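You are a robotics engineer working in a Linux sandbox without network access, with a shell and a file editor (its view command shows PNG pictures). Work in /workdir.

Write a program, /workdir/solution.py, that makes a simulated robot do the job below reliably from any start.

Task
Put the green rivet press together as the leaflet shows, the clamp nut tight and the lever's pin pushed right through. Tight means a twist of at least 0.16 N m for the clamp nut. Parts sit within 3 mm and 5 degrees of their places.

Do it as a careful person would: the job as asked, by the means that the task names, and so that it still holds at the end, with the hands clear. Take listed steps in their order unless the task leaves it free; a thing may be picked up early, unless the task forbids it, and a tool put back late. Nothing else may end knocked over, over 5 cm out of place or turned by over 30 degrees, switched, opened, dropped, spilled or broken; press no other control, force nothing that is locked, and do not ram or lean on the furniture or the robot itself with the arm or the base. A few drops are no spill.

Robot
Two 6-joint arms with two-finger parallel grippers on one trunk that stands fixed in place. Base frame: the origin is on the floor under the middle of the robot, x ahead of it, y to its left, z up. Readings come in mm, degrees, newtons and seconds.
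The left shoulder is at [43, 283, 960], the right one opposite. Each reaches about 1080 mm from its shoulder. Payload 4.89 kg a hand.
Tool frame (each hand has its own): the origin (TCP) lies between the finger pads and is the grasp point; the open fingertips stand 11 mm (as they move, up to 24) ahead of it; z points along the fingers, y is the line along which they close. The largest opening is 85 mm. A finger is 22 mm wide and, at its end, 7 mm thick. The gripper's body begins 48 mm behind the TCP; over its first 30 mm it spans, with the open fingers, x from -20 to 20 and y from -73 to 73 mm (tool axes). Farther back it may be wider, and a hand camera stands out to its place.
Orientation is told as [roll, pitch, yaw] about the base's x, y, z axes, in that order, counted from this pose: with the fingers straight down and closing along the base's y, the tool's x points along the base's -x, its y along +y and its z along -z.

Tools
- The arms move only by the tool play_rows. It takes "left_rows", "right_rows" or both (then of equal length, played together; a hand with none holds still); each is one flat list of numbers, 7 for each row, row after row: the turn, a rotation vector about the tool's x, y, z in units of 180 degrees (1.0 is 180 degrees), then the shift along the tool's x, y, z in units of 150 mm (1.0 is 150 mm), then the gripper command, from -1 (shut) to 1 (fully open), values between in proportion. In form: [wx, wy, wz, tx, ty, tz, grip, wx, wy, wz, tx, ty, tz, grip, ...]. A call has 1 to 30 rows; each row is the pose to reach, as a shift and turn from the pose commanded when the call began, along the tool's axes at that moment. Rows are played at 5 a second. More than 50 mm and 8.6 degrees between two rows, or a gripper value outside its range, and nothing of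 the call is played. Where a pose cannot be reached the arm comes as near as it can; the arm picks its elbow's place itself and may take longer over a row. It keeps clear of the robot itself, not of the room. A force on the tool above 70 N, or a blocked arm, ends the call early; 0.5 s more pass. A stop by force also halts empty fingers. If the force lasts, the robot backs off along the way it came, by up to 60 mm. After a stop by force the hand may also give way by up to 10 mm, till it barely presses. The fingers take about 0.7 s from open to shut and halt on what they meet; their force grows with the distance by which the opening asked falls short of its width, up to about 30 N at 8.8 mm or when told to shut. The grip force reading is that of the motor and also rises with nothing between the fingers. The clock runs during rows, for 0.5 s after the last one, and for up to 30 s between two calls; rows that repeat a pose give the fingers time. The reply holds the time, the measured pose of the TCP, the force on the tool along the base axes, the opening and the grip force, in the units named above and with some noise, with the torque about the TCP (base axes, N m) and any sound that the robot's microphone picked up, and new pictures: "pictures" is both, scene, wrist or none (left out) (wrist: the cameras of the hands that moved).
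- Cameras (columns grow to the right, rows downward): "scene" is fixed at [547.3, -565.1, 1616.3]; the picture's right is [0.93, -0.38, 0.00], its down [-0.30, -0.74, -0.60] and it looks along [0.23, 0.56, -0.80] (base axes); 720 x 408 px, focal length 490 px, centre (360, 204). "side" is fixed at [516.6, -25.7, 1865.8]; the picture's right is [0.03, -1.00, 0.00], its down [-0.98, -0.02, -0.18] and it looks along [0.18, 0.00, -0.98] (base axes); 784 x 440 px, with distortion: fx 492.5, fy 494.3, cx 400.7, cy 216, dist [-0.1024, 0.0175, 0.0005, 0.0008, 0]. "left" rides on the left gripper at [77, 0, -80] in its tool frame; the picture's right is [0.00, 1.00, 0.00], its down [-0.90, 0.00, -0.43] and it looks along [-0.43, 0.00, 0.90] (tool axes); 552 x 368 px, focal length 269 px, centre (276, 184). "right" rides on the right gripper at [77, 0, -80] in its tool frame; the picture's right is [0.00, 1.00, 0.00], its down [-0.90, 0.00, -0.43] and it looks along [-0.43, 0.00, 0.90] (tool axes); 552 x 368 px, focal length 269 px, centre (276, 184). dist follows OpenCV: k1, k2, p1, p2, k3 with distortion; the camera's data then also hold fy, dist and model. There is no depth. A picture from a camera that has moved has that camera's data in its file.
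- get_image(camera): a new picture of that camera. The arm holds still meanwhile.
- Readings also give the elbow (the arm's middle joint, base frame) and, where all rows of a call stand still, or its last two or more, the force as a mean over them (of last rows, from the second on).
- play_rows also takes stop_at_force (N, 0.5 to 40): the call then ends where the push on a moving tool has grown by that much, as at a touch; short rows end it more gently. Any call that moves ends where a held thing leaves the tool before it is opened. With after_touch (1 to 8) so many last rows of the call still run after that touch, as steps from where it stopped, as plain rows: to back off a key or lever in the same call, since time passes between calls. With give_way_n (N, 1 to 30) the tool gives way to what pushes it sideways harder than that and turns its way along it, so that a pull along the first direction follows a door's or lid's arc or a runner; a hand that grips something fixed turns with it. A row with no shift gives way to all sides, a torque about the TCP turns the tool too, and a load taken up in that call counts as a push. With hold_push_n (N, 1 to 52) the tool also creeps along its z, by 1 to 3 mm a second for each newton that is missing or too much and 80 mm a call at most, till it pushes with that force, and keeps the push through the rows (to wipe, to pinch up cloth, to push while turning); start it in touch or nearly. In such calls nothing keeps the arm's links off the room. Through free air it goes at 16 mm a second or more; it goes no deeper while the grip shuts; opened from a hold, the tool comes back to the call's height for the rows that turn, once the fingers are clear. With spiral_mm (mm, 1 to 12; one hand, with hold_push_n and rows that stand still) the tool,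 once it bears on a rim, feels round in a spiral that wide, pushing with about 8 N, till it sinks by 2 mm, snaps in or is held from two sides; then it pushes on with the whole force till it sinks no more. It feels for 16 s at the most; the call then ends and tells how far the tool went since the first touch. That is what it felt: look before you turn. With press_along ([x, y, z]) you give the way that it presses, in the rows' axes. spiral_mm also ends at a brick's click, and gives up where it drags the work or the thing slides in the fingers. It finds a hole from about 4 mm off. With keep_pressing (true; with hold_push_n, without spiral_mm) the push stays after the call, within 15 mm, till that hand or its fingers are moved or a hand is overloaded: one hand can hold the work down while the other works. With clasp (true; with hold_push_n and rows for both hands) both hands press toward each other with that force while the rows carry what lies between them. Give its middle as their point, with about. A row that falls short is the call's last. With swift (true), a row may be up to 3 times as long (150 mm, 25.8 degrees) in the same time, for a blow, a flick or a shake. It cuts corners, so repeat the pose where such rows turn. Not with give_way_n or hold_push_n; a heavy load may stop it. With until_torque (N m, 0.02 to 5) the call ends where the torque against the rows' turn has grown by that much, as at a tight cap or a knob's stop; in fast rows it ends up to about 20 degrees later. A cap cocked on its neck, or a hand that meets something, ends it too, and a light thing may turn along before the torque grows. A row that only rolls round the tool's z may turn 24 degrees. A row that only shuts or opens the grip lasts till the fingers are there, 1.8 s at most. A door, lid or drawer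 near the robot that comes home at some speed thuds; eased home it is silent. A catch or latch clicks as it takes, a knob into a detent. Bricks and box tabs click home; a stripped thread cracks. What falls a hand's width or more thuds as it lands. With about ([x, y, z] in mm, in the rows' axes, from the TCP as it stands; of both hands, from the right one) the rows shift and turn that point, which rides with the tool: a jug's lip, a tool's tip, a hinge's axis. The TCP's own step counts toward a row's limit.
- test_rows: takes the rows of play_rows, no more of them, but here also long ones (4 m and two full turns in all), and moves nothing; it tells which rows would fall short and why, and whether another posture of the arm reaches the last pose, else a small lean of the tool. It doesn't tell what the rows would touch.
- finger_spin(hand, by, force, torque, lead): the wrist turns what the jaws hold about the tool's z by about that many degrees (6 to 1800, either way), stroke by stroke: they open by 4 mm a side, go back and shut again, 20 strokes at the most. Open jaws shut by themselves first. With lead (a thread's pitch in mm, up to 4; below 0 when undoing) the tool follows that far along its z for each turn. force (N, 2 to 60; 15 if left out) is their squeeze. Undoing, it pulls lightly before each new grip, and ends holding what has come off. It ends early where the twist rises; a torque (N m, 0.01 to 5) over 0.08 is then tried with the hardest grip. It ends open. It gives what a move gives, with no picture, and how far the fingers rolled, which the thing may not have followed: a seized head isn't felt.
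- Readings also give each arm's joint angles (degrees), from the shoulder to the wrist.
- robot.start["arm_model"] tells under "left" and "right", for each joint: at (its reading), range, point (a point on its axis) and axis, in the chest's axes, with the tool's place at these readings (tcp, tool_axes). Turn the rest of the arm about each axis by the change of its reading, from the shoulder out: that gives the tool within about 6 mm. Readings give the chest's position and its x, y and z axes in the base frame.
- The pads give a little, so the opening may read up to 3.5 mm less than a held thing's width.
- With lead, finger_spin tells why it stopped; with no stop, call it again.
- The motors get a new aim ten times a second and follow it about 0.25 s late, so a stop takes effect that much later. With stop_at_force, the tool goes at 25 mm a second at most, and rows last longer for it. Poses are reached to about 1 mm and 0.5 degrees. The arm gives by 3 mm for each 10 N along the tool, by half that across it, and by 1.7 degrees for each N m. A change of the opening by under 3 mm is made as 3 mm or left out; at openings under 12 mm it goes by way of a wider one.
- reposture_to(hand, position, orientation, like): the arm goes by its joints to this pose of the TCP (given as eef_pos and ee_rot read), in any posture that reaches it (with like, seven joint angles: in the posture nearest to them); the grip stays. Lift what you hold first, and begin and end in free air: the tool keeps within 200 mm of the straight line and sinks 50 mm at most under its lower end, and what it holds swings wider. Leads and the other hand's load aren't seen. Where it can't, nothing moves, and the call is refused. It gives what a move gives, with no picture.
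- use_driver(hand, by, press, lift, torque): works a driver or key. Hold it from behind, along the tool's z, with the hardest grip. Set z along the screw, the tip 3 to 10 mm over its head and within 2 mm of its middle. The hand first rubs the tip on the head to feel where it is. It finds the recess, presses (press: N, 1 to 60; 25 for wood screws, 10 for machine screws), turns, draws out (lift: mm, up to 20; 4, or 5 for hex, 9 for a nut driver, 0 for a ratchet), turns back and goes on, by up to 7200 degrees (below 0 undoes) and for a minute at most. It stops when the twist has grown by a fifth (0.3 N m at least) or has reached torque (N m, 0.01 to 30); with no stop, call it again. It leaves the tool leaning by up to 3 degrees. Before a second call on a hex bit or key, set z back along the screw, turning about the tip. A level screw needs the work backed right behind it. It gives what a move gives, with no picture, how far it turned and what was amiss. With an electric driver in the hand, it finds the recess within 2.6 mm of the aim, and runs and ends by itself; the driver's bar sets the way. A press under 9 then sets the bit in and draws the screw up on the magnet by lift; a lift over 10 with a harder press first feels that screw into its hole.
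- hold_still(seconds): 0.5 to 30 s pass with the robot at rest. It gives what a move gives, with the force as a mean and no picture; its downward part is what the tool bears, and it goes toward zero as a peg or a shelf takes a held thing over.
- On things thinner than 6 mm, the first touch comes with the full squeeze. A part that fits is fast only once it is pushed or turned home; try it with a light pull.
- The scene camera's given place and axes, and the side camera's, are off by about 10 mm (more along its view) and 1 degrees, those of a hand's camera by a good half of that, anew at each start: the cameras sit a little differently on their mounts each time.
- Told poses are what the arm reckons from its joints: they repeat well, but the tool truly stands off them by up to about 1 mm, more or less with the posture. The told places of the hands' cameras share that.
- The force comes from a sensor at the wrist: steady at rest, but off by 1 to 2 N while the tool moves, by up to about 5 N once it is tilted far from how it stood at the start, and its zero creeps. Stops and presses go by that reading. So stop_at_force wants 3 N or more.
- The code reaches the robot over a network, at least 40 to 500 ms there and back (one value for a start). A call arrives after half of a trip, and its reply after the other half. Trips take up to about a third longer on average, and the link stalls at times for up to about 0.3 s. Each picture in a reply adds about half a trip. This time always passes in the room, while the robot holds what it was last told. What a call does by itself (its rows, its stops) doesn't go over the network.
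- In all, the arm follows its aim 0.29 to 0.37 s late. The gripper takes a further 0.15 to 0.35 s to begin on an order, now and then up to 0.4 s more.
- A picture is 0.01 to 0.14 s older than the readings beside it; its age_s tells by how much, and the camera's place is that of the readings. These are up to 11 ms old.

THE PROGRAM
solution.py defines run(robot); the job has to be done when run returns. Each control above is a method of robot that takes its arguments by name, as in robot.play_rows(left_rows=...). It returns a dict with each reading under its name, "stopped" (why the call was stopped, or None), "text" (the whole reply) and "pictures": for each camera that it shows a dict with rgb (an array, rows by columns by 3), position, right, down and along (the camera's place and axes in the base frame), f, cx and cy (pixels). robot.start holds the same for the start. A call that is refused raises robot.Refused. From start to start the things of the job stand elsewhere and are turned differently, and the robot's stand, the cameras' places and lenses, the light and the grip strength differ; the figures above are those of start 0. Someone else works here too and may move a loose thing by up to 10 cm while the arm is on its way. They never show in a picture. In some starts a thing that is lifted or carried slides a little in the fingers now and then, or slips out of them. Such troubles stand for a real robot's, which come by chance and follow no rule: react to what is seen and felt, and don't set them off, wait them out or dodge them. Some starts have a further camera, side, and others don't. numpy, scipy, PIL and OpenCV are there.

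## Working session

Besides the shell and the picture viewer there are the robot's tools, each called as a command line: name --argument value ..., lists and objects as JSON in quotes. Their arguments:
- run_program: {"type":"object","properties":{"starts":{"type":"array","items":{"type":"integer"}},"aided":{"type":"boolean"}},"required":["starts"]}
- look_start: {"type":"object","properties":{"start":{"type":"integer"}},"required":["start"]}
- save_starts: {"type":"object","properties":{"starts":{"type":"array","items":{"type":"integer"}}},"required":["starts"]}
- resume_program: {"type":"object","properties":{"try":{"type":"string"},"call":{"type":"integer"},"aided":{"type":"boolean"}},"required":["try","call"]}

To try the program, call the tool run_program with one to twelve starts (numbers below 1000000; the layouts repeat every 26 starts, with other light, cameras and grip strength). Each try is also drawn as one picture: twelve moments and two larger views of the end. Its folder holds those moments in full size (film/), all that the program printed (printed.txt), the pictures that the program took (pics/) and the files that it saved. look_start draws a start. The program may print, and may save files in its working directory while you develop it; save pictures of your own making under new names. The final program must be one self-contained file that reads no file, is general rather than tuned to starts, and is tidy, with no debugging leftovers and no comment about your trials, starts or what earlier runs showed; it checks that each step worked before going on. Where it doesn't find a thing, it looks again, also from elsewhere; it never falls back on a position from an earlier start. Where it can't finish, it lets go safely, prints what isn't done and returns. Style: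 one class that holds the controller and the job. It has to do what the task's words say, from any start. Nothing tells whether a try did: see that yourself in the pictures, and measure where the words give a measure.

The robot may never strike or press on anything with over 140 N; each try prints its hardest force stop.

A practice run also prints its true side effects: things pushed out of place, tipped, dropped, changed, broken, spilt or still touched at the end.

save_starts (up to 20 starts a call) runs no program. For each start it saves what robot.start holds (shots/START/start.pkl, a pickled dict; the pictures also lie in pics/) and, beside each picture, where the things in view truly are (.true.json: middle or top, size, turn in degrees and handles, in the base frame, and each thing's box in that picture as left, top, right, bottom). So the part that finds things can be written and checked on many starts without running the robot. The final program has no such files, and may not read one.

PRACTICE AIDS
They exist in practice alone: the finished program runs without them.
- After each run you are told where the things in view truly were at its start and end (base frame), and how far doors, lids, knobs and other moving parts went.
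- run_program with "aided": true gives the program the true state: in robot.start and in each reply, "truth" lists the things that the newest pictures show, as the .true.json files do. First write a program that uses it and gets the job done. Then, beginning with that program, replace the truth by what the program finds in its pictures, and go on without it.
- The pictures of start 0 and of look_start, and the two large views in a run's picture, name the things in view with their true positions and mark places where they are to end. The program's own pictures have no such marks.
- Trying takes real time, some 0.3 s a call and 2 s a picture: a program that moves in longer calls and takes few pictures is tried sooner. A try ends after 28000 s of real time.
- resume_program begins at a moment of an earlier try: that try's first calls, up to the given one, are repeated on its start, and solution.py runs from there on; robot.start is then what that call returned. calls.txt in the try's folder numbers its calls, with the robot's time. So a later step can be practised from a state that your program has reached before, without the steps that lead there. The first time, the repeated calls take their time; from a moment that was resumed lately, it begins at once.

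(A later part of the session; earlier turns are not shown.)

```bash
cd /workdir && cat src/3_planning.py && cat tools/dev.py
```

```text
    # ------------------------------------------------------------ planning

    def obstacles(self, hand=None, without=None):
        """Points on all that a hand has to keep clear of, each with an extra margin."""
        skipped = (without, hand in self.held and self.held[hand].name)
        clouds = [(apply(pose, SHAPES[name].cloud), 12 if name == 'leaflet' else 0)
                  for name, pose in self.where.items() if name not in skipped]
        if hand:
            clouds.append((apply(self.aim[self.other(hand)], hand_cloud(round(self.gap(self.other(hand))))), 6))
        return np.vstack([np.pad(points, ((0, 0), (0, 1)), constant_values=margin) for points, margin in clouds])

    def clearance(self, hand, pose, gap, cloud, load=None):
        """How near the hand, its wrist and its load come to the bench or to a point of the cloud; 40 at most."""
        bodies = [(hand_solids(gap), hand_corners(gap), pose)]
        if load:
            bodies.append((SHAPES[load.name].solids, SHAPES[load.name].corners, pose @ invert(load.grip)))
        room = [40]
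        for solids, corners, frame in bodies:
            points = apply(invert(frame), cloud[:, :3])
            near = ((points > corners.min(0) - 40) & (points < corners.max(0) + 40)).all(1)
            room.append((distance(solids, points[near]) - cloud[near, 3]).min(initial=40))
            room.append(3 * (apply(frame, corners)[:, 2].min() - self.bench.high) - 2 if self.bench else 40)
        joints = self.posture(hand, pose).joints
        high = cloud[cloud[:, 2] > joints[:, 2].min() - 110]
        room.append((length(high[:, None, :3] - joints) - high[:, 3:]).min(initial=200) - 66)
        return min(room)

    def bother(self, hand, pose, way_out, gaps, cloud):
        """What speaks against gripping or letting go at a pose that is reached along a way; inf if it can't be."""
        postures = [self.posture(hand, shift(share * way_out) @ pose) for share in (0, 1)]
        stretch, roll = max(p.stretch for p in postures), max(abs(p.roll) for p in postures)
        if stretch > LONGEST_STRETCH - 6 or roll > 165:
            return np.inf
        room = self.clearance(hand, pose, gaps[0], cloud)
        for share in np.linspace(0, 1, 2 + int(length(way_out) / 25)):
            if room > 1.2:
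                room = min(room, self.clearance(hand, shift(share * way_out) @ pose, gaps[1], cloud))
        if room <= 1.2:
            return np.inf
        return 6 / room + max(0, stretch - 770) / 20 + (roll / 160) ** 2 / 2 + 6 * abs(pose[2, 1])

    def grasps(self, name, pose):
        """The ways to take a thing that lies at a pose, the most natural first."""
        found = []
        for spot in GRIPS[name]:
            centre, level = apply(pose, spot.point), pose
            standing = spot.across is None and abs(pose[2, 2]) > 0.9
            if spot.across is not None:
                across = pose[:3, spot.across]
                level = about(centre, spin(swing(across, across * [1, 1, 0]))) @ pose
                yaws = bearing(across) + np.array([90, -90]) if abs(across[2]) < 0.3 else []
            else:
                yaws = range(0, 360, 15) if standing else bearing(pose[:3, 2]) + np.array([0, 180])
            for yaw, lean, bite in product(yaws, (10, 15, 0, 20, 30, 40, 45, -10, -20, -30, -45), (7, 5.5, 4, 2.5)):
                ahead = bite if standing else bite - 8 * abs(np.sin(np.radians(lean)))
                tool = shift(centre) @ attitude(yaw, lean) @ shift(0, 0, ahead - fingertip(spot.width))
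                averted = turn('z', yaw)[:3, 0] @ pose[:3, :3] @ spot.facing < -0.5
                cost = spot.cost + abs(lean - spot.lean) / 20 + (7 - bite) ** 2 / 10 + 3 * averted
                found.append(SimpleNamespace(name=name, width=spot.width, grip=invert(level) @ tool,
                                             reach=invert(pose) @ tool, cost=cost))
        return sorted(found, key=lambda grasp: grasp.cost)

    def taking(self, hand, grasp, pose, cloud):
        """The bother of taking a thing by a grasp, and how far to open the fingers for it."""
        own = apply(invert(grasp.reach), SHAPES[grasp.name].cloud)
        width = round(grasp.width)
        options = [(np.inf, WIDE)]
        if distance(hand_solids(width)[4:], own).min() > 1.5:
            options = [(self.bother(hand, pose @ grasp.reach, np.array([0, 0, 55]), (width, width + play), cloud)
                        + 8 / play, width + play) for play in (18, 9)]
        return min(options)

    def best_goal(self, hand, grasp, goals, way_out, cloud, known):
        """Of the poses at which a thing may be set, the one that suits a grasp best, after its bother."""
        options, width, tools = [(np.inf, None)], round(grasp.width), goals @ grasp.grip
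        downward = tools[:, 2, 2] < -0.57
        for goal, tool in zip(goals[downward], tools[downward]):
            key = (hand, width, *tool[:3].round(1).ravel())
            if key not in known:
                known[key] = self.bother(hand, tool, way_out, (width, width + 9), cloud)
            options.append((known[key], goal))
        return min(options, key=lambda option: option[0])

    def plan(self, name, pose, hands, goals, way_out):
        """The best hand and grasp to take a thing from a pose to one of the goals, or None."""
        cloud, known, best = self.obstacles(without=name), {}, SimpleNamespace(cost=1000)
        for grasp, hand in product(self.grasps(name, pose), hands):
            if grasp.cost + 1 > best.cost or self.posture(hand, pose @ grasp.reach).stretch > LONGEST_STRETCH:
                continue
            setting, goal = self.best_goal(hand, grasp, goals, way_out, cloud, known)
            if grasp.cost + setting + 0.6 < best.cost:
                taking, opening = self.taking(hand, grasp, pose, cloud)
                if grasp.cost + setting + taking < best.cost:
                    best = SimpleNamespace(**{**vars(grasp), 'cost': grasp.cost + setting + taking},
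                                           hand=hand, goal=goal, opening=opening)
        return best if best.cost < 1000 else None

    def places(self, name):
        """The poses in which a part sits right, and the way out from there to where it is lined up."""
        place, parent = SEATS[name], self.where[SEATS[name].parent]
        poses = [parent @ place.pose @ turn('z', angle) for angle in range(0, 360, 15 if name in ROUND else 360)]
        return np.array(poses), -parent[:3, :3] @ place.way * (place.depth + 7)

    def free_spots(self, name, near):
        """Points on the bench with room all round for a thing and a hand, the nearest to a point first."""
        spots = np.mgrid[400:1200:30, -600:600:30, 1:2].reshape(3, -1).T
        spots = spots[distance([self.bench], spots * [1, 1, 0] + [0, 0, 300]) < -45 - SHAPES[name].span / 2, :2]
        room = cKDTree(self.obstacles(without=name)[:, :2]).query(spots)[0] - SHAPES[name].span
        order = np.argsort(length(spots - near[:2]) + 8 * np.maximum(0, 50 - room))
        chosen = []
        for spot in spots[order][room[order] > 15]:
            if all(length(spot - other) > 70 for other in chosen):
                chosen.append(spot)
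        return chosen[:6]

    def on_bench(self, name, resting, spot, yaw):
        pose = turn('z', yaw) @ resting @ shift(-SHAPES[name].middle)
        return shift(*spot, self.bench.high - apply(pose, SHAPES[name].corners)[:, 2].min()) @ pose

    def relay(self, name, hands):
        """A plan to set a thing down elsewhere on the bench, from where one of the hands gets it to its place."""
        goals, way_out = self.places(name)
        free = [hand for hand in HANDS if hand not in self.held]
        spots = self.free_spots(name, goals[0][:3, 3] * [0.8, 0.5, 0])
        for (resting, _), spot in product((RESTS[name][0], rest(90)) if name in ROUND else RESTS[name][:1], spots):
            upright = name in ROUND and resting[2, 2] > 0.9
            heading = bearing(goals[0][:3, 0]) if name not in ROUND else 90
            for yaw in [0] if upright else heading + np.array([0, 45, -45, 90, -90, 180]):
                stop = self.on_bench(name, resting, spot, yaw)
                stops = np.array([stop @ turn('z', angle) for angle in range(0, 360, 30 if name in ROUND else 360)])
                first = self.plan(name, self.where[name], free, stops, np.array([0, 0, 55]))
                if first and self.plan(name, first.goal, hands, goals, way_out):
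                    return first
        raise RuntimeError(f'no hand can bring the {name} to its place')


# ======== development hooks (not part of the final program)
import sys, pickle, time, traceback, os
np.set_printoptions(precision=1, suppress=True, linewidth=200)

def true_poses(truth):
    out={}
    for t in truth or []:
        n=t['name'].split()[-1]; out[n]=t
    return out

_print=print
def print(*a,**k):
    with open('log.txt','a') as f: _print(*a,file=f)
    t=' '.join(map(str,a))
    if any(w in t for w in('END','Not done')): _print(t[:200])

class Proxy:
    def __init__(s,r,n=0): s.r=r; s.n=n; s.start=r.start; s.Refused=r.Refused; s.truth={}; s.raw=None
    def __getattr__(s,k):
        f=getattr(s.r,k)
        def g(**kw):
            s.n+=1; rep=f(**kw)
            if k=='get_image': s.truth=true_poses(rep.get('truth')); s.raw=rep['pictures'][kw['camera']]
            else:
                if rep['stopped'] and 'as much as was asked' not in rep['stopped']: print('      STOP',s.n,rep['stopped'][:150])
                for key in rep:
                    if 'sound' in key and rep[key]: print('      SOUND',s.n,rep[key])
            return rep
        return g

class Dev(RivetPress):
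    def say(s,*a): print(f'[{s.robot.n} {s.reply["time_s"]:.0f}s]',*a,flush=True)
    def err(s,n,pose):
        t=s.robot.truth.get(n)
        if t is None: return ''
        e=apply(pose,SHAPES[n].middle)-t['centre']
        return f"err {e} true {t['centre']} yaw {t['yaw']:.0f} tilt {t['tilt']}"
    def look(s,hand):
        v=super().look(hand); v.n=s.robot.n; v.truth=s.robot.truth
        raw=dict(s.robot.raw); raw['rgb']=cv2.imencode('.jpg',raw['rgb'],[1,97,cv2.IMWRITE_JPEG_SAMPLING_FACTOR,cv2.IMWRITE_JPEG_SAMPLING_FACTOR_444])[1]
        pickle.dump(dict(pic=raw,hand=hand,tools=v.tools,gaps=v.gaps,truth=s.robot.truth,where=dict(s.where),mount=s.mount,mount_error=s.mount_error,bench=s.bench,bench_colour=s.bench_colour,held={h:vars(l).copy() for h,l in s.held.items()},done=list(s.done)),open(f'view{v.n:04d}.pkl','wb'))
        return v
    def anchored_look(s,hand):
        v=super().anchored_look(hand); s.say('    anchor',hand,v.offset); return v
    def find(s,name,views,fallen=False):
        t=time.time(); f=super().find(name,views,fallen); m=apply(f.pose,SHAPES[name].middle)
        tr=[v.truth[name] for v in views if name in v.truth]
        s.say(f'  {"refind" if name in s.last_seen else "find"} {name} {m} up {f.pose[2,2]:.1f} views {len(views)} col {f.colour:.2f} sup {f.support:.2f}',f'err {m-tr[-1]["centre"]}' if tr else '',f'{time.time()-t:.0f}s'); return f
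    def polish(s,name,views,g):
        f=super().polish(name,views,g)
        if sys._getframe(1).f_code.co_name=='pick': s.say(f'    polish {name} col {f.colour:.2f} sup {f.support:.2f}',s.err(name,f.pose))
        return f
    def plan(s,name,pose,hands,goals,way):
        t=time.time(); p=super().plan(name,pose,hands,goals,way)
        if p:
            a=pose@p.reach; b=p.goal@p.grip; d=lambda T:f'yaw {bearing(T[:3,1])-90:.0f} lean {np.degrees(np.arcsin(T[:3,2]@np.cross(T[:3,1],[0,0,1]))):.0f}'
            s.say(f'  plan {name} {p.hand} cost {p.cost:.1f} open {p.opening} w {p.width} pick {a[:3,3]} {d(a)} -> {b[:3,3]} {d(b)} {time.time()-t:.0f}s')
        else: s.say(f'  plan {name} none {time.time()-t:.0f}s')
        return p
    def refine(s,*a,**k):
        s.lastfit=super().refine(*a,**k); return s.lastfit
    def check_hold(s,hand,views):
        g=s.held[hand].trusted; p=super().check_hold(hand,views); n=s.held[hand].name; m=SHAPES[n].middle
        d=apply(invert(s.held[hand].grip),m)-apply(invert(g),m)
        sup=s.refine(n,p,views,[.01]*6,reaches=(1.5,)).support
        s.say(f'    hold {n} gap {s.gap(hand)} shift {d} turn {spin_of(invert(s.held[hand].grip)@g)} sup {sup:.2f}','DOUBT'*s.held[hand].doubtful,s.err(n,p)); return p
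    def watch(s,*hands):
        v=super().watch(*hands)
        if 'head' in s.done:
            r=invert(s.where['base'])@s.where['head']; s.say(f'    head {r[:3,3]} {spin_of(r)} sup {s.lastfit.support:.2f}',s.err('head',s.where['head']))
        return v
    def correct(s,hand,pose,share):
        a=s.aim[hand]; r=super().correct(hand,pose,share); s.say(f'    correct {s.held[hand].name} {r:.2f}',s.aim[hand][:3,3]-a[:3,3],spin_of(s.aim[hand]@invert(a))); return r
    def insert(s,hand,**k):
        n=s.robot.n; p=s.tool(hand); name=s.held[hand].name; w=s.places(name)[1]
        try: super().insert(hand,**k)
        finally: s.say(f'  push {name} left {(s.tool(hand)[:3,3]-p[:3,3]+w)@unit(w):.1f} calls {s.robot.n-n}',s.reply[hand+'_ft_force'])
    def stir(s,hand): s.say('  STIR',s.tool(s.other(hand))[:3,3]); super().stir(hand)
    def look_across(s,hand,name):
        t=time.time(); super().look_across(hand,name); s.say('  ACROSS',name,s.reply[hand+'_eef_pos'],s.reply[hand+'_ee_rot'],f'{time.time()-t:.0f}s')
    def pin_standoff(s,hand):
        r=super().pin_standoff(hand); s.say(f'  standoff {r:.1f}',s.err('pin',s.where['pin'])); return r
    def lose(s,name): s.say('  LOSE',name,s.err(name,s.where[name])); super().lose(name)
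    def fits(s,*a,**k):
        r=super().fits(*a,**k); s.lastbest=r[0]; return r
    def follow(s,hand,poses,**o):
        p=s.tool(hand); r=super().follow(hand,poses,**o)
        if 'spiral_mm' in o: s.say('  SPIRAL from',p[:3,3],'moved',s.tool(hand)[:3,3]-p[:3,3])
        if 'until_torque' in o and not r: s.say('  torque stop',s.reply[hand+'_eef_pos'],s.reply[hand+'_ee_rot'],s.reply[hand+'_wrist_torque'])
        return r
    def twist(s,hand):
        t=super().twist(hand); s.tw.append(t); return t
    def nip_up(s,hand,yaw):
        s.tw=[]; r=super().nip_up(hand,yaw); s.say('  nip',r,' '.join(f'{t*100:.0f}' for t in s.tw)); return r
    def sits(s,name,views,goal):
        r=super().sits(name,views,goal); f=s.lastbest; m=SHAPES[name].middle
        s.say(f'  sits {name} {r} {apply(f.pose,m)-apply(goal,m)} sup {f.support:.2f} col {f.colour:.2f}',s.err(name,f.pose)); return r
    def find_base(s):
        super().find_base(); s.say('base',s.where['base'][:3,3],f"{bearing(s.where['base'][:3,0]):.2f}")
    def attempt(s,title,step,*a):
        s.follow('left',[s.aim['left']]) if s.where else None
        pickle.dump({k:v for k,v in vars(s).items() if k not in('robot','reply','troubles','views')},open(f'state{s.robot.n:04d}.pkl','wb'))
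        s.say('STEP',step.__name__,*a,f'cpu {time.process_time():.0f}')
        def logged(*a):
            try: step(*a)
            except Exception as e: s.say('TROUBLE',repr(e)[:150],[f.name for f in traceback.extract_tb(e.__traceback__)][-4:]); raise
        return super().attempt(title,logged,*a)

def run(robot):
    if RESUME:
        b=Dev.__new__(Dev); vars(b).update(pickle.loads(RESUME)); b.robot=Proxy(robot,RESUME_AT); b.reply=robot.start; b.troubles=RuntimeError,ValueError,robot.Refused; b.views=[]
    else: b=Dev(Proxy(robot))
    b.run(); b.say('END',f'cpu {time.process_time():.0f}')
```

```bash
cd /workdir && cat src/4_vision.py
```

```text
    # ------------------------------------------------------------ seeing

    def look(self, hand):
        """Takes a picture with a hand's camera. A hand's first picture has to show mostly bench."""
        shot = self.robot.get_image(camera=hand)['pictures'][hand]
        rgb, told = shot['rgb'].astype(np.float32), camera_pose(shot)
        bench = self.bench_colour.setdefault(hand, np.median(rgb[90:230, 130:420], axis=(0, 1)))
        tools = {side: self.tool(side) for side in HANDS}
        tools[hand] = told @ invert(self.mount[hand])
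        image = cv2.GaussianBlur(rgb * np.float32(130 / bench.mean()), (0, 0), 0.6)
        slopes = np.stack([cv2.Sobel(image, -1, *order) / 8 for order in ((1, 0), (0, 1))], axis=-1)
        return SimpleNamespace(hand=hand, told=told, offset=np.zeros(3), tools=tools,
                               gaps={side: round(self.gap(side)) for side in HANDS},
                               focal=shot['f'], centre=np.array([shot['cx'], shot['cy']]) - 0.5,
                               size=np.array(rgb.shape[1::-1]), colours=colour_maps(rgb, bench),
                               image=image, slopes=slopes)

    def eye(self, view):
        return shift(view.offset) @ view.told @ self.mount_error[view.hand]

    def project(self, view, points):
        """The pixels of points, and which of them lie in the picture."""
        local = apply(invert(self.eye(view)), points)
        pixels = view.focal * local[..., :2] / np.maximum(local[..., 2:], 1) + view.centre
        return pixels, (local[..., 2] > 20) & (pixels > 3).all(-1) & (pixels < view.size - 4).all(-1)

    def blockers(self, view, names):
        """The hands and these things as groups of solids, each with its pose and a margin."""
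        groups = [(hand_solids(view.gaps[side])[:-2 if side == view.hand else None], view.tools[side], 1.0)
                  for side in HANDS]
        return groups + [(SHAPES[name].solids, self.where[name], -1.2) for name in names]

    def in_sight(self, view, name, pose, points, own=True):
        eye = self.eye(view)[:3, 3]
        seen = self.project(view, points)[1]
        groups = self.blockers(view, set(self.where) - {name}) + own * [(SHAPES[name].solids, pose, -0.25)]
        for solids, frame, margin in groups:
            back = invert(frame)
            seen[seen] = ~screened(solids, apply(back, points[seen]), apply(back, eye), margin)
        return seen

    def unexplained(self, view, name=None):
        """The pixels that show neither a hand nor a known thing that might be taken for this one."""
        colour = name and SHAPES[name].solids[0].colour
        alike = {colour, 'paper', 'wood' if name != 'die' else None}
        others = [other for other in self.where
                  if other != name and alike & {solid.colour for solid in SHAPES[other].solids}]
        free = np.ones(view.size[::-1], np.uint8)
        for solids, frame, _ in self.blockers(view, others):
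            for solid in solids:
                corners = apply(frame, np.vstack(solid.corners))
                if apply(invert(self.eye(view)), corners)[:, 2].min() > 5:
                    cv2.fillConvexPoly(free, cv2.convexHull(self.project(view, corners)[0].astype(np.int32)), 0)
        return cv2.erode(free, np.ones((4, 4), np.uint8))

    def visible_edges(self, view, name, pose):
        """Points on the edges of a thing that a picture should show distinctly, with pixels and normals."""
        points, directions, numbers = outline_of(SHAPES[name], apply(invert(pose), self.eye(view)[:3, 3]))
        points, directions = apply(pose, points), directions @ pose[:3, :3].T
        wanted = 0.08 * np.minimum(np.bincount(numbers), EDGE_WORTH).sum()
        keep = self.in_sight(view, name, pose, points)
        points, numbers = points[keep], numbers[keep]
        pixels = self.project(view, points)[0]
        along = unit(self.project(view, points + 0.1 * directions[keep])[0] - pixels)
        normals = along[:, ::-1] * [1, -1]
        one, two = cKDTree(pixels).query_pairs(6, output_type='ndarray').T
        twins = ((numbers[one] != numbers[two]) & (abs((along[one] * along[two]).sum(1)) > 0.9)
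                 & (abs(((pixels[one] - pixels[two]) * normals[one]).sum(1)) < 2.5))
        keep = ~np.isin(np.arange(len(points)), [one[twins], two[twins]])
        eye, points, normals, numbers = self.eye(view), points[keep], normals[keep], numbers[keep]
        local = apply(invert(eye), points)
        inward = -(normals * local[:, :2]).sum(1) / local[:, 2]
        pull = np.column_stack([normals, inward]) * view.focal / local[:, 2:] @ eye[:3, :3].T
        return SimpleNamespace(points=points, pixels=pixels[keep], normals=normals, pull=pull, wanted=wanted,
                               shares=np.minimum(1, EDGE_WORTH / np.bincount(numbers)[numbers]))

    def match(self, view, name, pose, reach):
        """Pairs the visible edges of a thing at this pose with edges in the picture."""
        edges = self.visible_edges(view, name, pose)
        image, colour = view.image, SHAPES[name].solids[0].colour
        if reach > 3 and colour != 'wood':
            image = np.dstack([image, 100 * view.colours[COLOURS.index(colour)]])
        edges.misses, strengths = nearest_edges(image, edges.pixels, edges.normals, reach)
        edges.weights = ramp(strengths, 4, 20)
        return edges

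    def scan(self, name, views, pose, directions):
        """Slides a thing over a plane and returns the few poses at which its edges meet the most contrast."""
        offsets = np.mgrid[-16:17, -16:17].reshape(2, -1).T @ directions * 0.6 * SHAPES[name].step
        scores = np.zeros(len(offsets))
        for view in views:
            edges = self.visible_edges(view, name, pose)
            pixels, inside = self.project(view, edges.points + offsets[:, None])
            columns, rows = np.moveaxis((pixels + 0.5) * inside[..., None], -1, 0).astype(int)
            across = (view.slopes[rows, columns] @ edges.normals[:, :, None])[..., 0]
            scores += (inside * ramp(length(across), 3, 16)) @ edges.shares
        grid = scores.reshape(33, 33).astype(np.float32)
        peaks = np.flatnonzero(grid == cv2.dilate(grid, np.ones((3, 3))))
        return [shift(offsets[peak]) @ pose for peak in peaks[np.argsort(-scores[peaks])[:3]]]

    def refine(self, name, pose, views, slack, axes=np.eye(4), reaches=(6, 4, 2.5, 1.5, 1.5)):
        """Fits a thing's edges to pictures. Slack is how far it may shift along and turn about the axes."""
        frame = axes.copy()
        frame[:3, 3] = apply(pose, SHAPES[name].middle)
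        inside, twist = invert(frame) @ pose, np.zeros(6)
        for reach in reaches:
            found = [self.match(view, name, pose, reach) for view in views]
            jacobian = np.vstack([leverage(edges, frame @ shift(twist[:3])) for edges in found])
            step, support = robust_step(jacobian, found, slack, twist, reach, PICTURE_WORTH)
            twist += step
            pose = frame @ nudge(twist) @ inside
        return SimpleNamespace(pose=pose, support=support)

    def likeness(self, name, poses, views, masks=None):
        """How well the colours on and around a thing agree with the pictures; with masks, for many poses."""
        form, chance = SHAPES[name], np.random.default_rng(0)
        spots, labels = form.skin, form.colours
        if form.solids[0].colour == 'wood':
            spots = np.vstack([edge for edge in form.edges if edge[0, 2] > form.corners[:, 2].min()])
            spots[:, 3:] = 0, 0, 1
        chosen = chance.permutation(len(spots))[:140 if len(poses) > 200 else 400]
        halo = chance.permutation(form.halo[abs(form.halo[:, 3:] @ poses[0, 2, :3]) < 0.5, :3])[:24]
        turned = np.swapaxes(poses[:, :3, :3], 1, 2)
        points = np.vstack([spots[chosen, :3], halo]) @ turned + poses[:, None, :3, 3]
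        normals, own = spots[chosen, 3:] @ turned, len(chosen)
        labels = np.append(labels[chosen], [form.colours[0]] * len(halo))
        mirrors = labels[:own] == np.where(normals[..., 2] < 0.5, COLOURS.index('steel'), -1)
        mirrors |= labels[:own] == np.where(normals[..., 2] > 0.9, COLOURS.index('brass'), -1)
        agreed, asked = np.zeros((2, *points.shape[:2]))
        for number, view in enumerate(views):
            pixels, inside = self.project(view, points)
            columns, rows = np.moveaxis((pixels + 0.5) * inside[..., None], -1, 0).astype(int)
            sight = unit(self.eye(view)[:3, 3] - form.middle @ turned - poses[:, :3, 3])
            weight = 1.0 * inside * (masks[number][rows, columns] if masks else
                                     self.in_sight(view, name, poses[0], points[0], own=False))
            weight[:, :own] *= np.maximum((normals @ sight[..., None])[..., 0], 0) * ~mirrors
            agreed += weight * view.colours[labels, rows, columns]
            asked += weight
        on = agreed[:, :own].sum(1) / (asked[:, :own].sum(1) + 0.04 * (~mirrors).sum(1) + 0.1)
        return on * (1 - (agreed[:, own:].sum(1) + 1) / (asked[:, own:].sum(1) + 2))

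    def coverage(self, views, masks, colour, points):
        """How much of a colour the pictures show around each point."""
        agreed, asked = np.zeros((2, len(points)))
        for view, mask in zip(views, masks):
            pixels, inside = self.project(view, points)
            columns, rows = ((pixels + 0.5) * inside[:, None]).astype(int).T
            amount = cv2.blur(view.colours[COLOURS.index(colour)].astype(np.float32) * mask, (9, 9))
            agreed += inside * mask[rows, columns] * amount[rows, columns]
            asked += inside * mask[rows, columns]
        return agreed / (asked + 0.3)

    def outline_bench(self, views, height):
        grid = np.moveaxis(np.mgrid[350:1500:10, -1000:1000:10, height:height + 1], 0, -1)
        share = self.coverage(views, [self.unexplained(view) for view in views], 'bench', grid.reshape(-1, 3))
        area = cv2.morphologyEx((share > 0.6).astype(np.uint8).reshape(grid.shape[:2]), cv2.MORPH_OPEN, np.ones((5, 5)))
        _, pieces, sizes, _ = cv2.connectedComponentsWithStats(area)
        top = grid[pieces == 1 + sizes[1:, cv2.CC_STAT_AREA].argmax()][:, 0, :2]
        self.bench = prism('bench', cv2.boxPoints(cv2.minAreaRect(top.astype(np.float32))), 0, height)

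    def search(self, name, views, resting, floor, yaws=range(0, 360, 15)):
        """The likeliest poses of a thing that rests in this attitude at this height, by colour."""
        form, masks = SHAPES[name], [self.unexplained(view, name) for view in views]
        landmark = apply(resting, np.vstack(form.solids[0].corners).mean(0))
        drop = floor - apply(resting, form.corners)[:, 2].min()
        resting = shift(*-landmark[:2], drop) @ resting
        cell, (low, high) = 2 * form.step, np.percentile(self.bench.outline, [0, 100], axis=0)
        spots = np.mgrid[low[0]:high[0]:cell, low[1]:high[1]:cell, 1:2].reshape(3, -1).T
        away = np.min([length((spots - shoulder)[:, :2]) for shoulder in self.shoulder.values()], axis=0)
        spots = spots[(distance([self.bench], spots) < 0) & (away < 1000 + form.span)]
        spots[:, 2] = landmark[2] + drop
        yaws = [0] if name in ROUND and abs(resting[2, 2]) > 0.99 else yaws
        spots = spots[np.argsort(-self.coverage(views, masks, form.solids[0].colour, spots))[:6000 // len(yaws)]]
        places = np.array([(x, y, yaw) for x, y, _ in spots for yaw in yaws])

        scores, best = self.likeness(name, flat_poses(places) @ resting, views, masks), []
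        chance = np.random.default_rng(0)
        for _ in range(6):
            place = places[scores.argmax()]
            scores[(length(places[:, :2] - place[:2]) < 25) & (abs(wrap(places[:, 2] - place[2])) < 50)] = -1
            for size in (1, 0.5, 0.25):
                tries = place + size * chance.normal(size=(100, 3)) * [cell, cell, 8 * (len(yaws) > 1)]
                tries[0] = place
                worth = self.likeness(name, flat_poses(tries) @ resting, views, masks)
                place = tries[worth.argmax()]
            best.append((worth.max(), flat_poses(place[None])[0] @ resting))
        return [pose for _, pose in sorted(best, key=lambda found: -found[0])[:4]]

    def showing(self, views, point):
        """The three nearest pictures that show a point."""
        views = sorted(views, key=lambda view: length(view.told[:3, 3] - point))
        return [view for view in views if self.project(view, point[None])[1][0]][:3]

    def fits(self, name, views, guesses, slack, axes=None):
        """Fits each guessed pose to the pictures; the fit that they bear out best comes first."""
        fits = []
        for guess in guesses:
            near = self.showing(views, apply(guess, SHAPES[name].middle))
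            fit = self.refine(name, guess, near if near and name != 'leaflet' else views, slack,
                              turn('z', bearing(guess[:3, 0])) if axes is None else axes)
            fit.colour = self.likeness(name, fit.pose[None], views)[0]
            fit.worth = (0.1 + fit.colour) * fit.support ** 2
            fits.append(fit)
        return sorted(fits, key=lambda fit: -fit.worth)

    def polish(self, name, views, guesses):
        """Fits a resting thing from the guessed poses, then from likely ones around the best of them."""
        slack = (15, 15, 0.5, 25, 0.7, 15) if name == 'lever' else (15, 15, 0.3, 0.2, 0.2, 15)
        likely = []
        for fit in self.fits(name, views, guesses, slack)[:3]:
            near = self.showing(views, apply(fit.pose, SHAPES[name].middle))
            likely += [fit.pose] + self.scan(name, near, fit.pose, np.eye(3)[:2])
        return self.fits(name, views, likely, slack)[0]

    def find_fixture(self, name, views):
        """The pose of the leaflet, the die's block or the lever's cradle that the pictures bear out best."""
        floor, yaw = self.bench.high, bearing(self.where['base'][:3, 0])
        if name == 'block':
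            guesses = [shift(apply(self.where['die'], (0, 0, 14))) @ turn('z', angle) for angle in range(0, 360, 30)]
        elif name == 'cradle':
            guesses = [pose @ shift(along, 0, 0) for pose in self.search(name, views, np.eye(4), floor, [yaw])
                       for along in (-24, -12, 0, 12, 24)]
            guesses.append(shift(*apply(self.where['lever'], (68, 0, 0))[:2], floor) @ turn('z', yaw))
        else:
            guesses = self.search(name, views, np.eye(4), floor, range(-45, 46, 15))
        return self.polish(name, views, guesses)

    def find(self, name, views, fallen=False):
        """The pose of a resting part that the pictures bear out best."""
        fits, thickest = [], np.vstack(SHAPES[name].solids[0].corners).mean(0)
        for resting, height in RESTS[name] + fallen * FALLS[name]:
            fits.append(self.polish(name, views, self.search(name, views, resting, self.bench.high + height)))
            if name not in ROUND or abs(resting[2, 2]) < 0.9:
                pose = fits[-1].pose
                fits.append(self.polish(name, views, [about(apply(pose, thickest), turn('z', 180)) @ pose]))
        return max(fits, key=lambda fit: fit.worth)

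    def calibrate(self, views, base, twists):
        """Fits the base's pose together with the twists by which the cameras sit off their told places."""
        twists, offsets = np.array(twists, float), np.zeros((len(views), 3))
        for reach, give in ((14, 6), (10, 6), (7, 4), (4, 2), (2.5, 0.5), (1.5, 0.4), (1.5, 0.4)):
            self.mount_error = {hand: nudge(twist) for hand, twist in zip(HANDS, twists)}
            blocks, found = [], []
            for number, view in enumerate(views):
                view.offset = offsets[number]
                edges = self.match(view, 'base', base, reach)
                block = np.zeros((len(edges.misses), 18 + offsets.size))
                first = 6 + 6 * HANDS.index(view.hand)
                block[:, :6] = leverage(edges, base)
                block[:, first:first + 6] = -leverage(edges, self.eye(view))
                block[:, 18 + 3 * number:21 + 3 * number] = -edges.pull
                blocks.append(block)
                found.append(edges)
            slack = [50, 50, 50, 0.01, 0.01, 20] + [6, 6, 8, 0.6, 0.6, 0.6] * 2 + [give] * offsets.size
            strain = np.concatenate([np.zeros(6), twists.ravel(), offsets.ravel()])
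            step, support = robust_step(np.vstack(blocks), found, slack, strain, reach)
            base = base @ nudge(step[:6] * [1, 1, 1, 0, 0, 1])
            twists += step[6:18].reshape(2, 6)
            offsets += step[18:].reshape(-1, 3)
        return SimpleNamespace(base=base, twists=twists, support=support)

    def viewpoint(self, hand, target, veer, lean):
        """A free pose within reach from which a hand's camera looks at a point from well above, or None."""
        heading, cloud = bearing(target - self.shoulder[hand]), self.obstacles(hand)
        for tilt, far in product((0, 10, 20, 30, 40), range(230, 400, 20)):
            pose = (shift(target) @ turn('z', heading) @ turn('y', -tilt) @ attitude(veer, lean)
                    @ shift(-apply(self.mount[hand], (0, 0, far))))
            posture = self.posture(hand, pose)
            if (pose[2, 3] > self.bench.high + 160 and posture.stretch < 795 and abs(posture.roll) < 168
                    and self.clearance(hand, pose, WIDE, cloud) >= 25):
                return pose
        return None

    def look_at(self, target, veer=0, lean=0, hands=HANDS):
        """A close picture of a point, as a list that is empty if no free hand can take it."""
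        for hand in sorted(hands, key=lambda side: length(target - self.shoulder[side])):
            if hand not in self.held:
                self.park(self.other(hand))
                pose = self.viewpoint(hand, target, veer, lean)
                if pose is not None:
                    self.opening[hand] = WIDE
                    self.travel(hand, pose)
                    return [self.look(hand)]
        return []

    def look_across(self, hand, name):
        """Brings a hand's camera to where it best tells how the other hand's load stands before its place."""
        pose, view = self.where[name], self.look(self.other(hand))
        self.opening[hand] = self.opening[hand] if hand in self.held else 30
        gap, cloud = round(self.gap(hand)) if hand in self.held else 30, self.obstacles(hand)
        cloud = np.vstack([cloud, cloud - np.append(self.places(name)[1], 0)])

        def knowledge(picture):
            rows = leverage(self.visible_edges(picture, name, pose), pose)
            return rows.T @ rows / max(1, len(rows) / PICTURE_WORTH)

        known, options = knowledge(view) + np.eye(6) / 25, [(np.inf, self.aim[hand])]
        for yaw, lean, far in product(range(-90, 91, 15), (20, 30, 40), (140, 170, 210, 260)):
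            tool = shift(pose[:3, 3]) @ attitude(yaw, lean) @ shift(-apply(self.mount[hand], (0, -0.2 * far, far)))
            posture = self.posture(hand, tool)
            if (posture.stretch < 795 and abs(posture.roll) < 165
                    and self.clearance(hand, tool, gap, cloud, self.held.get(hand)) >= 20):
                picture = SimpleNamespace(**{**vars(view), 'hand': hand, 'told': tool @ self.mount[hand],
                                             'tools': {**view.tools, hand: tool}, 'gaps': {**view.gaps, hand: gap}})
                options.append((np.trace(np.linalg.inv(known + knowledge(picture))[:3, :3]), tool))
        self.travel(hand, min(options, key=lambda option: option[0])[1])

    def overview(self, aside=0):
        """Pictures of the whole bench from above."""
        views = []
        for hand in HANDS:
            side = np.sign(self.shoulder[hand][1])
            if hand in self.held:
                continue
            self.park(self.other(hand))
            self.opening[hand] = WIDE
            for x, y, z, yaw, lean in ((690, 330, 1090, 0, 0), (850, 370, 1050, -90, 0), (660, 130, 1110, 0, 28)):
                self.travel(hand, shift(x, side * (y + aside) + 50, z) @ attitude(side * yaw, lean))
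                views.append(self.look(hand))
        return views

    def locate(self, name, views):
        """Finds a resting part for sure. Pictures that it takes to that end are added to the views."""
        for number, veer in enumerate((0, 75, -75, None, 0, 140, -140, 40)):
            if views:
                fit = self.find(name, views, fallen=name in self.handled or number > 1)
                middle = apply(fit.pose, SHAPES[name].middle)
                close = [view for view in self.showing(views, middle) if length(view.told[:3, 3] - middle) < 300]
                if fit.support > 0.55 and fit.colour > 0.15 and len(close) > (name in self.handled):
                    self.where[name] = fit.pose
                    return
            views += self.look_at(middle, veer) if views and veer is not None else self.overview(-90)
        raise RuntimeError(f'the {name} is not to be seen')

    def lose(self, name):
        """Notes that a part is no longer where it was thought to be."""
        self.last_seen[name] = np.append(apply(self.where.pop(name), SHAPES[name].middle)[:2], self.bench.high)

    def find_base(self):
        """Finds the bench, the leaflet, the base and how the cameras sit."""
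        self.views, around = self.overview(), []
        self.outline_bench(self.views, 740)
        guesses = [self.search('base', self.views, np.eye(4), height)[0] for height in range(700, 781, 20)]
        self.where['base'] = guesses[2]
        self.where['leaflet'] = self.find_fixture('leaflet', self.views).pose
        middle = apply(guesses[2], (45, 0, 10))
        for hand, (veer, lean) in product(HANDS[::-1], ((-150, 0), (-75, -5), (0, 25), (75, -15), (150, 0))):
            around += self.look_at(middle, veer, lean, [hand])
        flip = about(SHAPES['base'].middle, turn('z', 180))
        fits = [self.calibrate(around, pose, np.zeros((2, 6))) for guess in guesses for pose in (guess, guess @ flip)]
        fit = max(fits, key=lambda fit: fit.support)
        fit = self.calibrate(around, fit.base, fit.twists)
        if fit.support < 0.7:
            raise RuntimeError('the base is not to be seen')
        self.where['base'] = fit.base
        self.outline_bench(self.views, fit.base[2, 3] - 20)
        self.views += around[2::5]
        del self.where['leaflet']
        self.where['leaflet'] = self.find_fixture('leaflet', self.views).pose

    def find_parts(self):
        for name in ('head', 'lever', 'collar', 'guard', 'spring', 'nut', 'die', 'ram', 'pin'):
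            if name not in self.where:
                self.locate(name, self.views)
        for name in ('block', 'cradle'):
            fit = self.find_fixture(name, self.views)
            if fit.support < 0.5:
                fit = self.find_fixture(name, self.views + self.look_at(apply(fit.pose, SHAPES[name].middle), 60))
            if fit.support > 0.42:
                self.where[name] = fit.pose
        self.views.clear()
```

```bash
cd /workdir && cat tmp/t2.py && cat tools/off.py && cat tools/cases.py && cat tmp/t28.py && cat tools/build.sh && cat tools/sub.py && ls runs shots
```

```text
exec(open('/workdir/tools/off.py').read())
CAL=pickle.load(open('data/cal.pkl','rb'))
for s in map(int,sys.argv[1:]) if sys.argv[1:] else range(20):
    D=load(s); b=Off(); b.where['base'],b.mount_error,b.bench=CAL[s]
    A=[b.view(v) for v in D['views']]; cal=[v for v in A if v.tag=='cal']; V=A[:4]+cal[2::5]
    P={**fixtures(G,D['col']),**true_poses(G,[t for v in D['views'][::-1] for t in v['truth']])}; t0=time.time(); line=f'{s:2d}'
    b.where['leaflet']=P['leaflet']
    for n in 'head lever collar guard spring nut die ram pin block cradle'.split():
        V+=[v for v in A if v.tag==n]
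        f=b.find(n,V) if n in SEATS else b.find_fixture(n,V)
        b.where[n]=f.pose; m=SHAPES[n].middle; e=length((apply(f.pose,m)-apply(P[n],m)))
        ax=2 if n=='pin' else 0; a=0 if n in ROUND and n!='pin' else wrap(bearing(f.pose[:3,ax])-bearing(P[n][:3,ax]))
        if n in('cradle',): a=(a+90)%180-90
        line+=f" {n[:3]} {f.colour*100:.0f}/{f.support*100:.0f}"+(f" **{e:.0f},{a:.0f}" if e>2.5 or abs(a)>3 else '')
    print(line,f'{time.time()-t0:.0f}s',flush=True)
"""offline harness"""
import sys,time,pickle,glob; sys.path.insert(0,'/workdir/tools')
from data import *
from mont import mont
exec(''.join(open(f).read() for f in sorted(glob.glob('/workdir/src/[1-5]_*.py'))))
np.set_printoptions(precision=1, suppress=True, linewidth=200)
class Off(RivetPress):
    def __init__(self):
        self.bench_colour={}; self.where={}; self.mount_error={h:np.eye(4) for h in HANDS}; self.robot=self; self.held={}; self.done=[]; self.handled=set(); self.last_seen={}
        a=np.radians(25.5); M=shift(77.6,0,-80.1); M[:3,:3]=[[0,-np.cos(a),-np.sin(a)],[1,0,0],[0,-np.sin(a),np.cos(a)]]
        self.mount={h:M for h in HANDS}; self.shoulder={'left':np.array([60,420,960.]),'right':np.array([60,-420,960.])}
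        self.aim={h:shift(self.shoulder[h]+[460,0,100])@attitude(0) for h in HANDS}; self.cur={'gap':85}; self.opening=dict.fromkeys(HANDS,85)
    def get_image(self,camera): return {'pictures':{camera:self.cur['pic']}}
    def tool(self,h): return self.cur['tools'][h] if 'tools' in self.cur else shift(0,0,3000)
    def gap(self,h): return self.cur['gaps'][h] if 'gaps' in self.cur else self.cur['gap']
    def view(self,v):
        self.cur=v; w=self.look(v['h']); w.rgb=v['pic']['rgb']; w.truth=v.get('truth'); w.tag=v.get('tag'); return w
    def saved(self,run,n,state=True):
        f=f'/workdir/runs/{run}/view{n:04d}.pkl'; v=pickle.load(open(f,'rb')); v['h']=v['hand']; v['pic']['rgb']=cv2.imdecode(v['pic']['rgb'],1)
        if state:
            for k in 'where mount mount_error bench bench_colour done'.split(): setattr(self,k,v[k])
            self.held={h:SimpleNamespace(**l) for h,l in v['held'].items()}; self.aim=dict(v['tools'])
        return self.view(v)
G=globals()
def numbers(run): return sorted(int(f[-8:-4]) for f in glob.glob(f'/workdir/runs/{run}/view*.pkl'))
def draw(b,view,things,sc=2,crop=None,flip=True):
    im=cv2.resize(view.rgb[...,::-1],None,fx=sc,fy=sc,interpolation=cv2.INTER_CUBIC); im=(255*(im/255.)**.8).astype(np.uint8); allp=[]
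    for n,T in things.items():
        P=apply(T,outline_of(SHAPES[n],apply(invert(T),b.eye(view)[:3,3]))[0]); uv=b.project(view,P)[0]; allp.append(uv)
        for q in (uv[b.in_sight(view,n,T,P)]+.5)*sc-.5: cv2.circle(im,tuple(np.round(q*8).astype(int)),7,(255,0,255),-1,cv2.LINE_AA,3)
    if crop:
        c=(np.vstack(allp).mean(0)*sc).astype(int); im=cv2.getRectSubPix(im,(crop,crop),tuple(map(float,c)))
    return np.ascontiguousarray(im[::-1,::-1] if flip else im)
"""cases(name): saved close views with the part's (nearly) true pose"""
exec(open('/workdir/tools/off.py').read())
import os
def all_runs(): return sorted(os.path.basename(r) for r in glob.glob('/workdir/runs/0*') if int(os.path.basename(r)[:3])>=24 and glob.glob(r+'/view*'))
def meta(run):
    f=f'/workdir/tmp/meta_{run}.pkl'
    if not os.path.exists(f):
        out=[]
        for n in numbers(run):
            v=pickle.load(open(f'/workdir/runs/{run}/view{n:04d}.pkl','rb')); v['pos']=np.array(v['pic']['position']); del v['pic']; v['n']=n; out.append(v)
        pickle.dump(out,open(f,'wb'))
    return pickle.load(open(f,'rb'))
MID={'die':(0,0,17),'spring':(0,0,15),'nut':(0,0,8),'ram':(0,0,47),'guard':(0,0,9),'collar':(0,0,30),'pin':(0,0,3),'lever':(103,0,0),'head':(39,0,46.25)}
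def true_tilt(name,P): return np.degrees(np.arccos(np.clip(P[2,2],-1,1)))
def cases(name,far=300,runs=None):
    out=[]
    for run in runs or all_runs():
        last=None
        for v in meta(run):
            t=(v['truth'] or {}).get(name)
            if t is None or v['bench'] is None or 'leaflet' not in v['where'] or not np.any(v['mount_error']['left']!=np.eye(4)): continue
            c=np.array(t['centre']); held=[(h,l) for h,l in v['held'].items() if l['name']==name]
            if held:
                h,l=held[0]; key=(l['reach'].tobytes(),l['origin'].tobytes())
                if key!=last: planned=l['trusted']
                last=key; T=v['tools'][h]; P=T@invert(planned); kept=abs(true_tilt(name,P)-t['tilt'])<1.3
                if not kept:
                    a=min(np.arange(-40,40,.25),key=lambda a:abs(true_tilt(name,spin(T[:3,1]*a)@P)-t['tilt'])+abs(a)*.01+ (0 if name in ROUND else 0)+.1*length(apply(about(apply(T,(0,0,18)),spin(T[:3,1]*a))@P,MID[name])-c))
                    P=spin(T[:3,1]*a)@P
                kind='own' if h==v['hand'] else 'side'; plan=T@invert(planned)
            else:
                if name not in v['where']: continue
                P=v['where'][name]; kind='rest'; kept=True; plan=P; h=None
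                if length(apply(P,MID[name])-c)>4 or abs(true_tilt(name,P)-t['tilt'])>2: continue
                if name in ROUND and t['tilt']==0: P=np.eye(4)
                if name in ROUND and t['tilt'] not in(0,90): continue
            P=shift(c-apply(P,MID[name]))@P
            if length(v['pos']-c)<far: out.append(SimpleNamespace(run=run,n=v['n'],kind=kind,kept=kept,pose=P,plan=plan,hand=h,dist=length(v['pos']-c)))
    return out
def open_case(c):
    c.b=Off(); c.v=c.b.saved(c.run,c.n); return c
"""how the hypotheses score on in-hand views: kept / shifted / free"""
exec(open('/workdir/tools/cases.py').read())
TIP={'die':(0,0,0),'spring':(0,0,0),'nut':(0,0,0),'ram':(0,0,0),'guard':(0,0,0),'collar':(0,0,0),'pin':(0,0,32),'lever':(0,0,0),'head':(0,0,0)}
def errs(name,c,p):
    d=(apply(p,TIP[name])-apply(c.pose,TIP[name]))@c.pose[:3,:3]; tilt=length(swing(p[:3,2],c.pose[:3,2]))
    return d,tilt
for name in sys.argv[1:]:
    cs=[c for c in cases(name) if c.kind=='own']; seen={}
    for c in cs:
        key=(c.run,np.round(invert(open_case(c).v.tools[c.hand])@c.plan,1).tobytes(),c.kept); seen[key]=seen.get(key,0)+1
        if seen[key]>3: continue
        b,v=c.b,c.v; load=b.held[c.hand]; tool=v.tools[c.hand]; pose=c.plan; views=[v]; t0=time.time()
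        kept=b.refine(name,pose,views,(1,.5,.7,.15,.15+.8*(name=='lever'),.15),tool)
        sh=b.fits(name,views,b.scan(name,views,pose,tool[:3,[0,2]].T),(3,.5,3,.15,.15+.8*(name=='lever'),.15),tool)[0]
        pads,guesses=apply(tool,(0,0,fingertip(load.width)-6)),[]
        for angle in (0,-3,3,-7,7,-14,14,-24,24):
            tilted=about(pads,spin(tool[:3,1]*angle))@pose; guesses+=[tilted]+b.scan(name,views,tilted,tool[:3,[0,2]].T)[:1]
        fr=b.fits(name,views,guesses,(3,.5,3,.15,3,.15),tool)[0]
        print(name,c.run[-2:],c.n,'K' if c.kept and length((c.plan-c.pose)[:3,3])<4 else 'MOVED',' | '.join('%.2f %s %.1f'%(f.support,*errs(name,c,f.pose)) for f in(kept,sh,fr)))
#!/bin/bash
# build.sh final | dev [state.pkl]
cd /workdir
cat src/1_*.py src/2_*.py src/3_*.py src/4_*.py src/5_*.py > solution.py
if [ "$1" = dev ]; then
  cat tools/dev.py >> solution.py
  if [ -n "$2" ]; then python -c "
import sys,re,base64,zlib
print('import base64,zlib; RESUME=zlib.decompress(base64.b64decode(%r)); RESUME_AT=%d'%(base64.b64encode(zlib.compress(open('$2','rb').read())).decode(),int(re.findall(r'state(\d+)','$2')[0])))" >> solution.py
  else echo "RESUME=None" >> solution.py; fi
fi
python -c "import solution" && wc -l solution.py
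def sub(f,a,b):
    f='/workdir/'+({'1':'src/1_shapes.py','2':'src/2_motion.py','3':'src/3_planning.py','4':'src/4_vision.py','5':'src/5_job.py','d':'tools/dev.py'}.get(f,f))
    s=open(f).read(); assert s.count(a)==1,(f,s.count(a),a); open(f,'w').write(s.replace(a,b))
runs:
002_start1
004_start0
005_start0
006_start0
007_start0
008_start0
009_start0
010_start0
011_start0
012_start0
013_start0
014_start0
015_start0
016_start0
017_start0
018_start0
019_start0
019_start1
019_start5
019_start6
020_start10
020_start11
020_start2
020_start3
020_start4
020_start7
020_start8
020_start9
021_start12
021_start13
021_start14
021_start15
021_start16
021_start17
021_start18
021_start19
022_start0
023_start0
024_start0
025_start1
025_start2
025_start3
025_start4
025_start5
025_start6
025_start7
025_start8
026_start5

shots:
0
1
10
11
12
13
14
15
16
17
18
19
2
3
4
5
6
7
8
9
```

```bash
cd /workdir && export OMP_NUM_THREADS=1 OPENBLAS_NUM_THREADS=1 && cp -r src old/src_c5 && (timeout 560 python tmp/t2.py 0 1 2 3 4 5 6 7 8 9 > tmp/t2a.txt 2>&1 & timeout 560 python tmp/t2.py 10 11 12 13 14 15 16 17 18 19 > tmp/t2b.txt 2>&1; wait); cat tmp/t2a.txt tmp/t2b.txt
```

```text
 0 hea 61/76 lev 87/89 col 67/95 gua 57/69 **99,0 spr 63/88 nut 68/92 die 42/73 ram 44/75 pin 49/83 blo 57/70 cra 40/57 45s
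 1 hea 40/75 lev 86/65 col 63/64 gua 64/66 spr 61/65 nut 68/81 die 42/65 ram 71/89 pin 32/54 blo 51/56 cra 40/45 **13,-0 44s
 2 hea 59/72 lev 70/75 col 65/91 gua 72/88 spr 53/81 nut 67/60 die 44/69 ram 58/68 pin 53/57 blo 50/56 cra 47/47 45s
 3 hea 59/84 lev 85/68 col 61/89 gua 69/82 spr 60/57 nut 81/77 die 31/65 ram 68/81 pin 57/65 blo 52/54 cra 30/60 45s
 4 hea 76/79 lev 80/74 col 58/66 gua 67/82 spr 61/69 nut 62/80 die 44/69 ram 41/62 pin 59/59 blo 52/59 cra 43/67 44s
 5 hea 62/88 lev 84/78 col 65/74 gua 30/77 **87,0 spr 59/78 nut 67/80 die 34/76 ram 68/63 pin 41/65 blo 53/72 cra 42/71 43s
 6 hea 72/84 lev 69/73 col 67/77 gua 66/91 spr 68/92 nut 61/92 die 35/79 ram 56/80 pin 42/74 blo 52/61 cra 47/71 44s
 7 hea 65/85 lev 89/71 col 65/94 gua 64/94 spr 58/70 nut 74/93 die 43/79 ram 81/86 pin 41/79 blo 54/82 cra 36/54 43s
 8 hea 77/86 lev 85/67 col 55/90 gua 65/94 spr 61/81 nut 72/88 die 26/86 ram 70/90 pin 41/82 blo 49/85 cra 38/74 44s
 9 hea 55/82 lev 87/76 col 61/87 gua 69/90 spr 72/79 nut 64/82 die 48/71 ram 70/80 pin 42/69 blo 54/68 cra 44/81 45s
10 hea 74/85 lev 86/82 col 62/92 gua 64/95 spr 48/87 nut 71/84 die 43/77 ram 37/80 pin 47/67 blo 57/67 cra 43/74 45s
11 hea 42/81 lev 80/69 col 62/81 gua 66/87 spr 46/71 nut 63/89 die 42/73 ram 40/78 pin 42/61 blo 52/69 cra 36/70 45s
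12 hea 62/70 lev 71/77 col 69/93 gua 63/89 spr 59/58 nut 62/77 die 27/74 ram 63/80 pin 37/69 blo 54/69 cra 33/68 45s
13 hea 69/81 lev 83/64 col 66/94 gua 66/93 spr 72/79 nut 64/92 die 24/74 ram 59/88 pin 36/77 blo 53/66 cra 47/59 43s
14 hea 57/79 lev 87/82 col 60/84 gua 63/94 spr 52/94 nut 60/88 die 38/59 ram 67/85 pin 33/76 blo 50/71 cra 36/61 44s
15 hea 64/83 lev 84/76 col 65/88 gua 74/92 spr 70/90 nut 75/87 die 37/76 ram 47/84 pin 54/62 blo 51/74 cra 41/52 43s
16 hea 53/57 lev 87/84 col 59/68 gua 62/81 spr 64/74 nut 61/82 die 40/77 ram 63/75 pin 46/81 blo 51/72 cra 40/79 42s
17 hea 65/86 lev 86/85 col 68/93 gua 69/93 spr 71/85 nut 71/71 die 40/72 ram 23/26 **393,0 pin 60/64 blo 47/68 cra 37/60 42s
18 hea 59/85 lev 81/78 col 67/85 gua 70/93 spr 57/88 nut 71/86 die 36/76 ram 46/87 pin 52/80 blo 50/83 cra 41/65 43s
19 hea 47/67 lev 82/75 col 63/59 gua 65/92 spr 54/59 nut 54/83 die 29/61 ram 42/44 pin 35/59 blo 56/56 cra 44/47 45s
```

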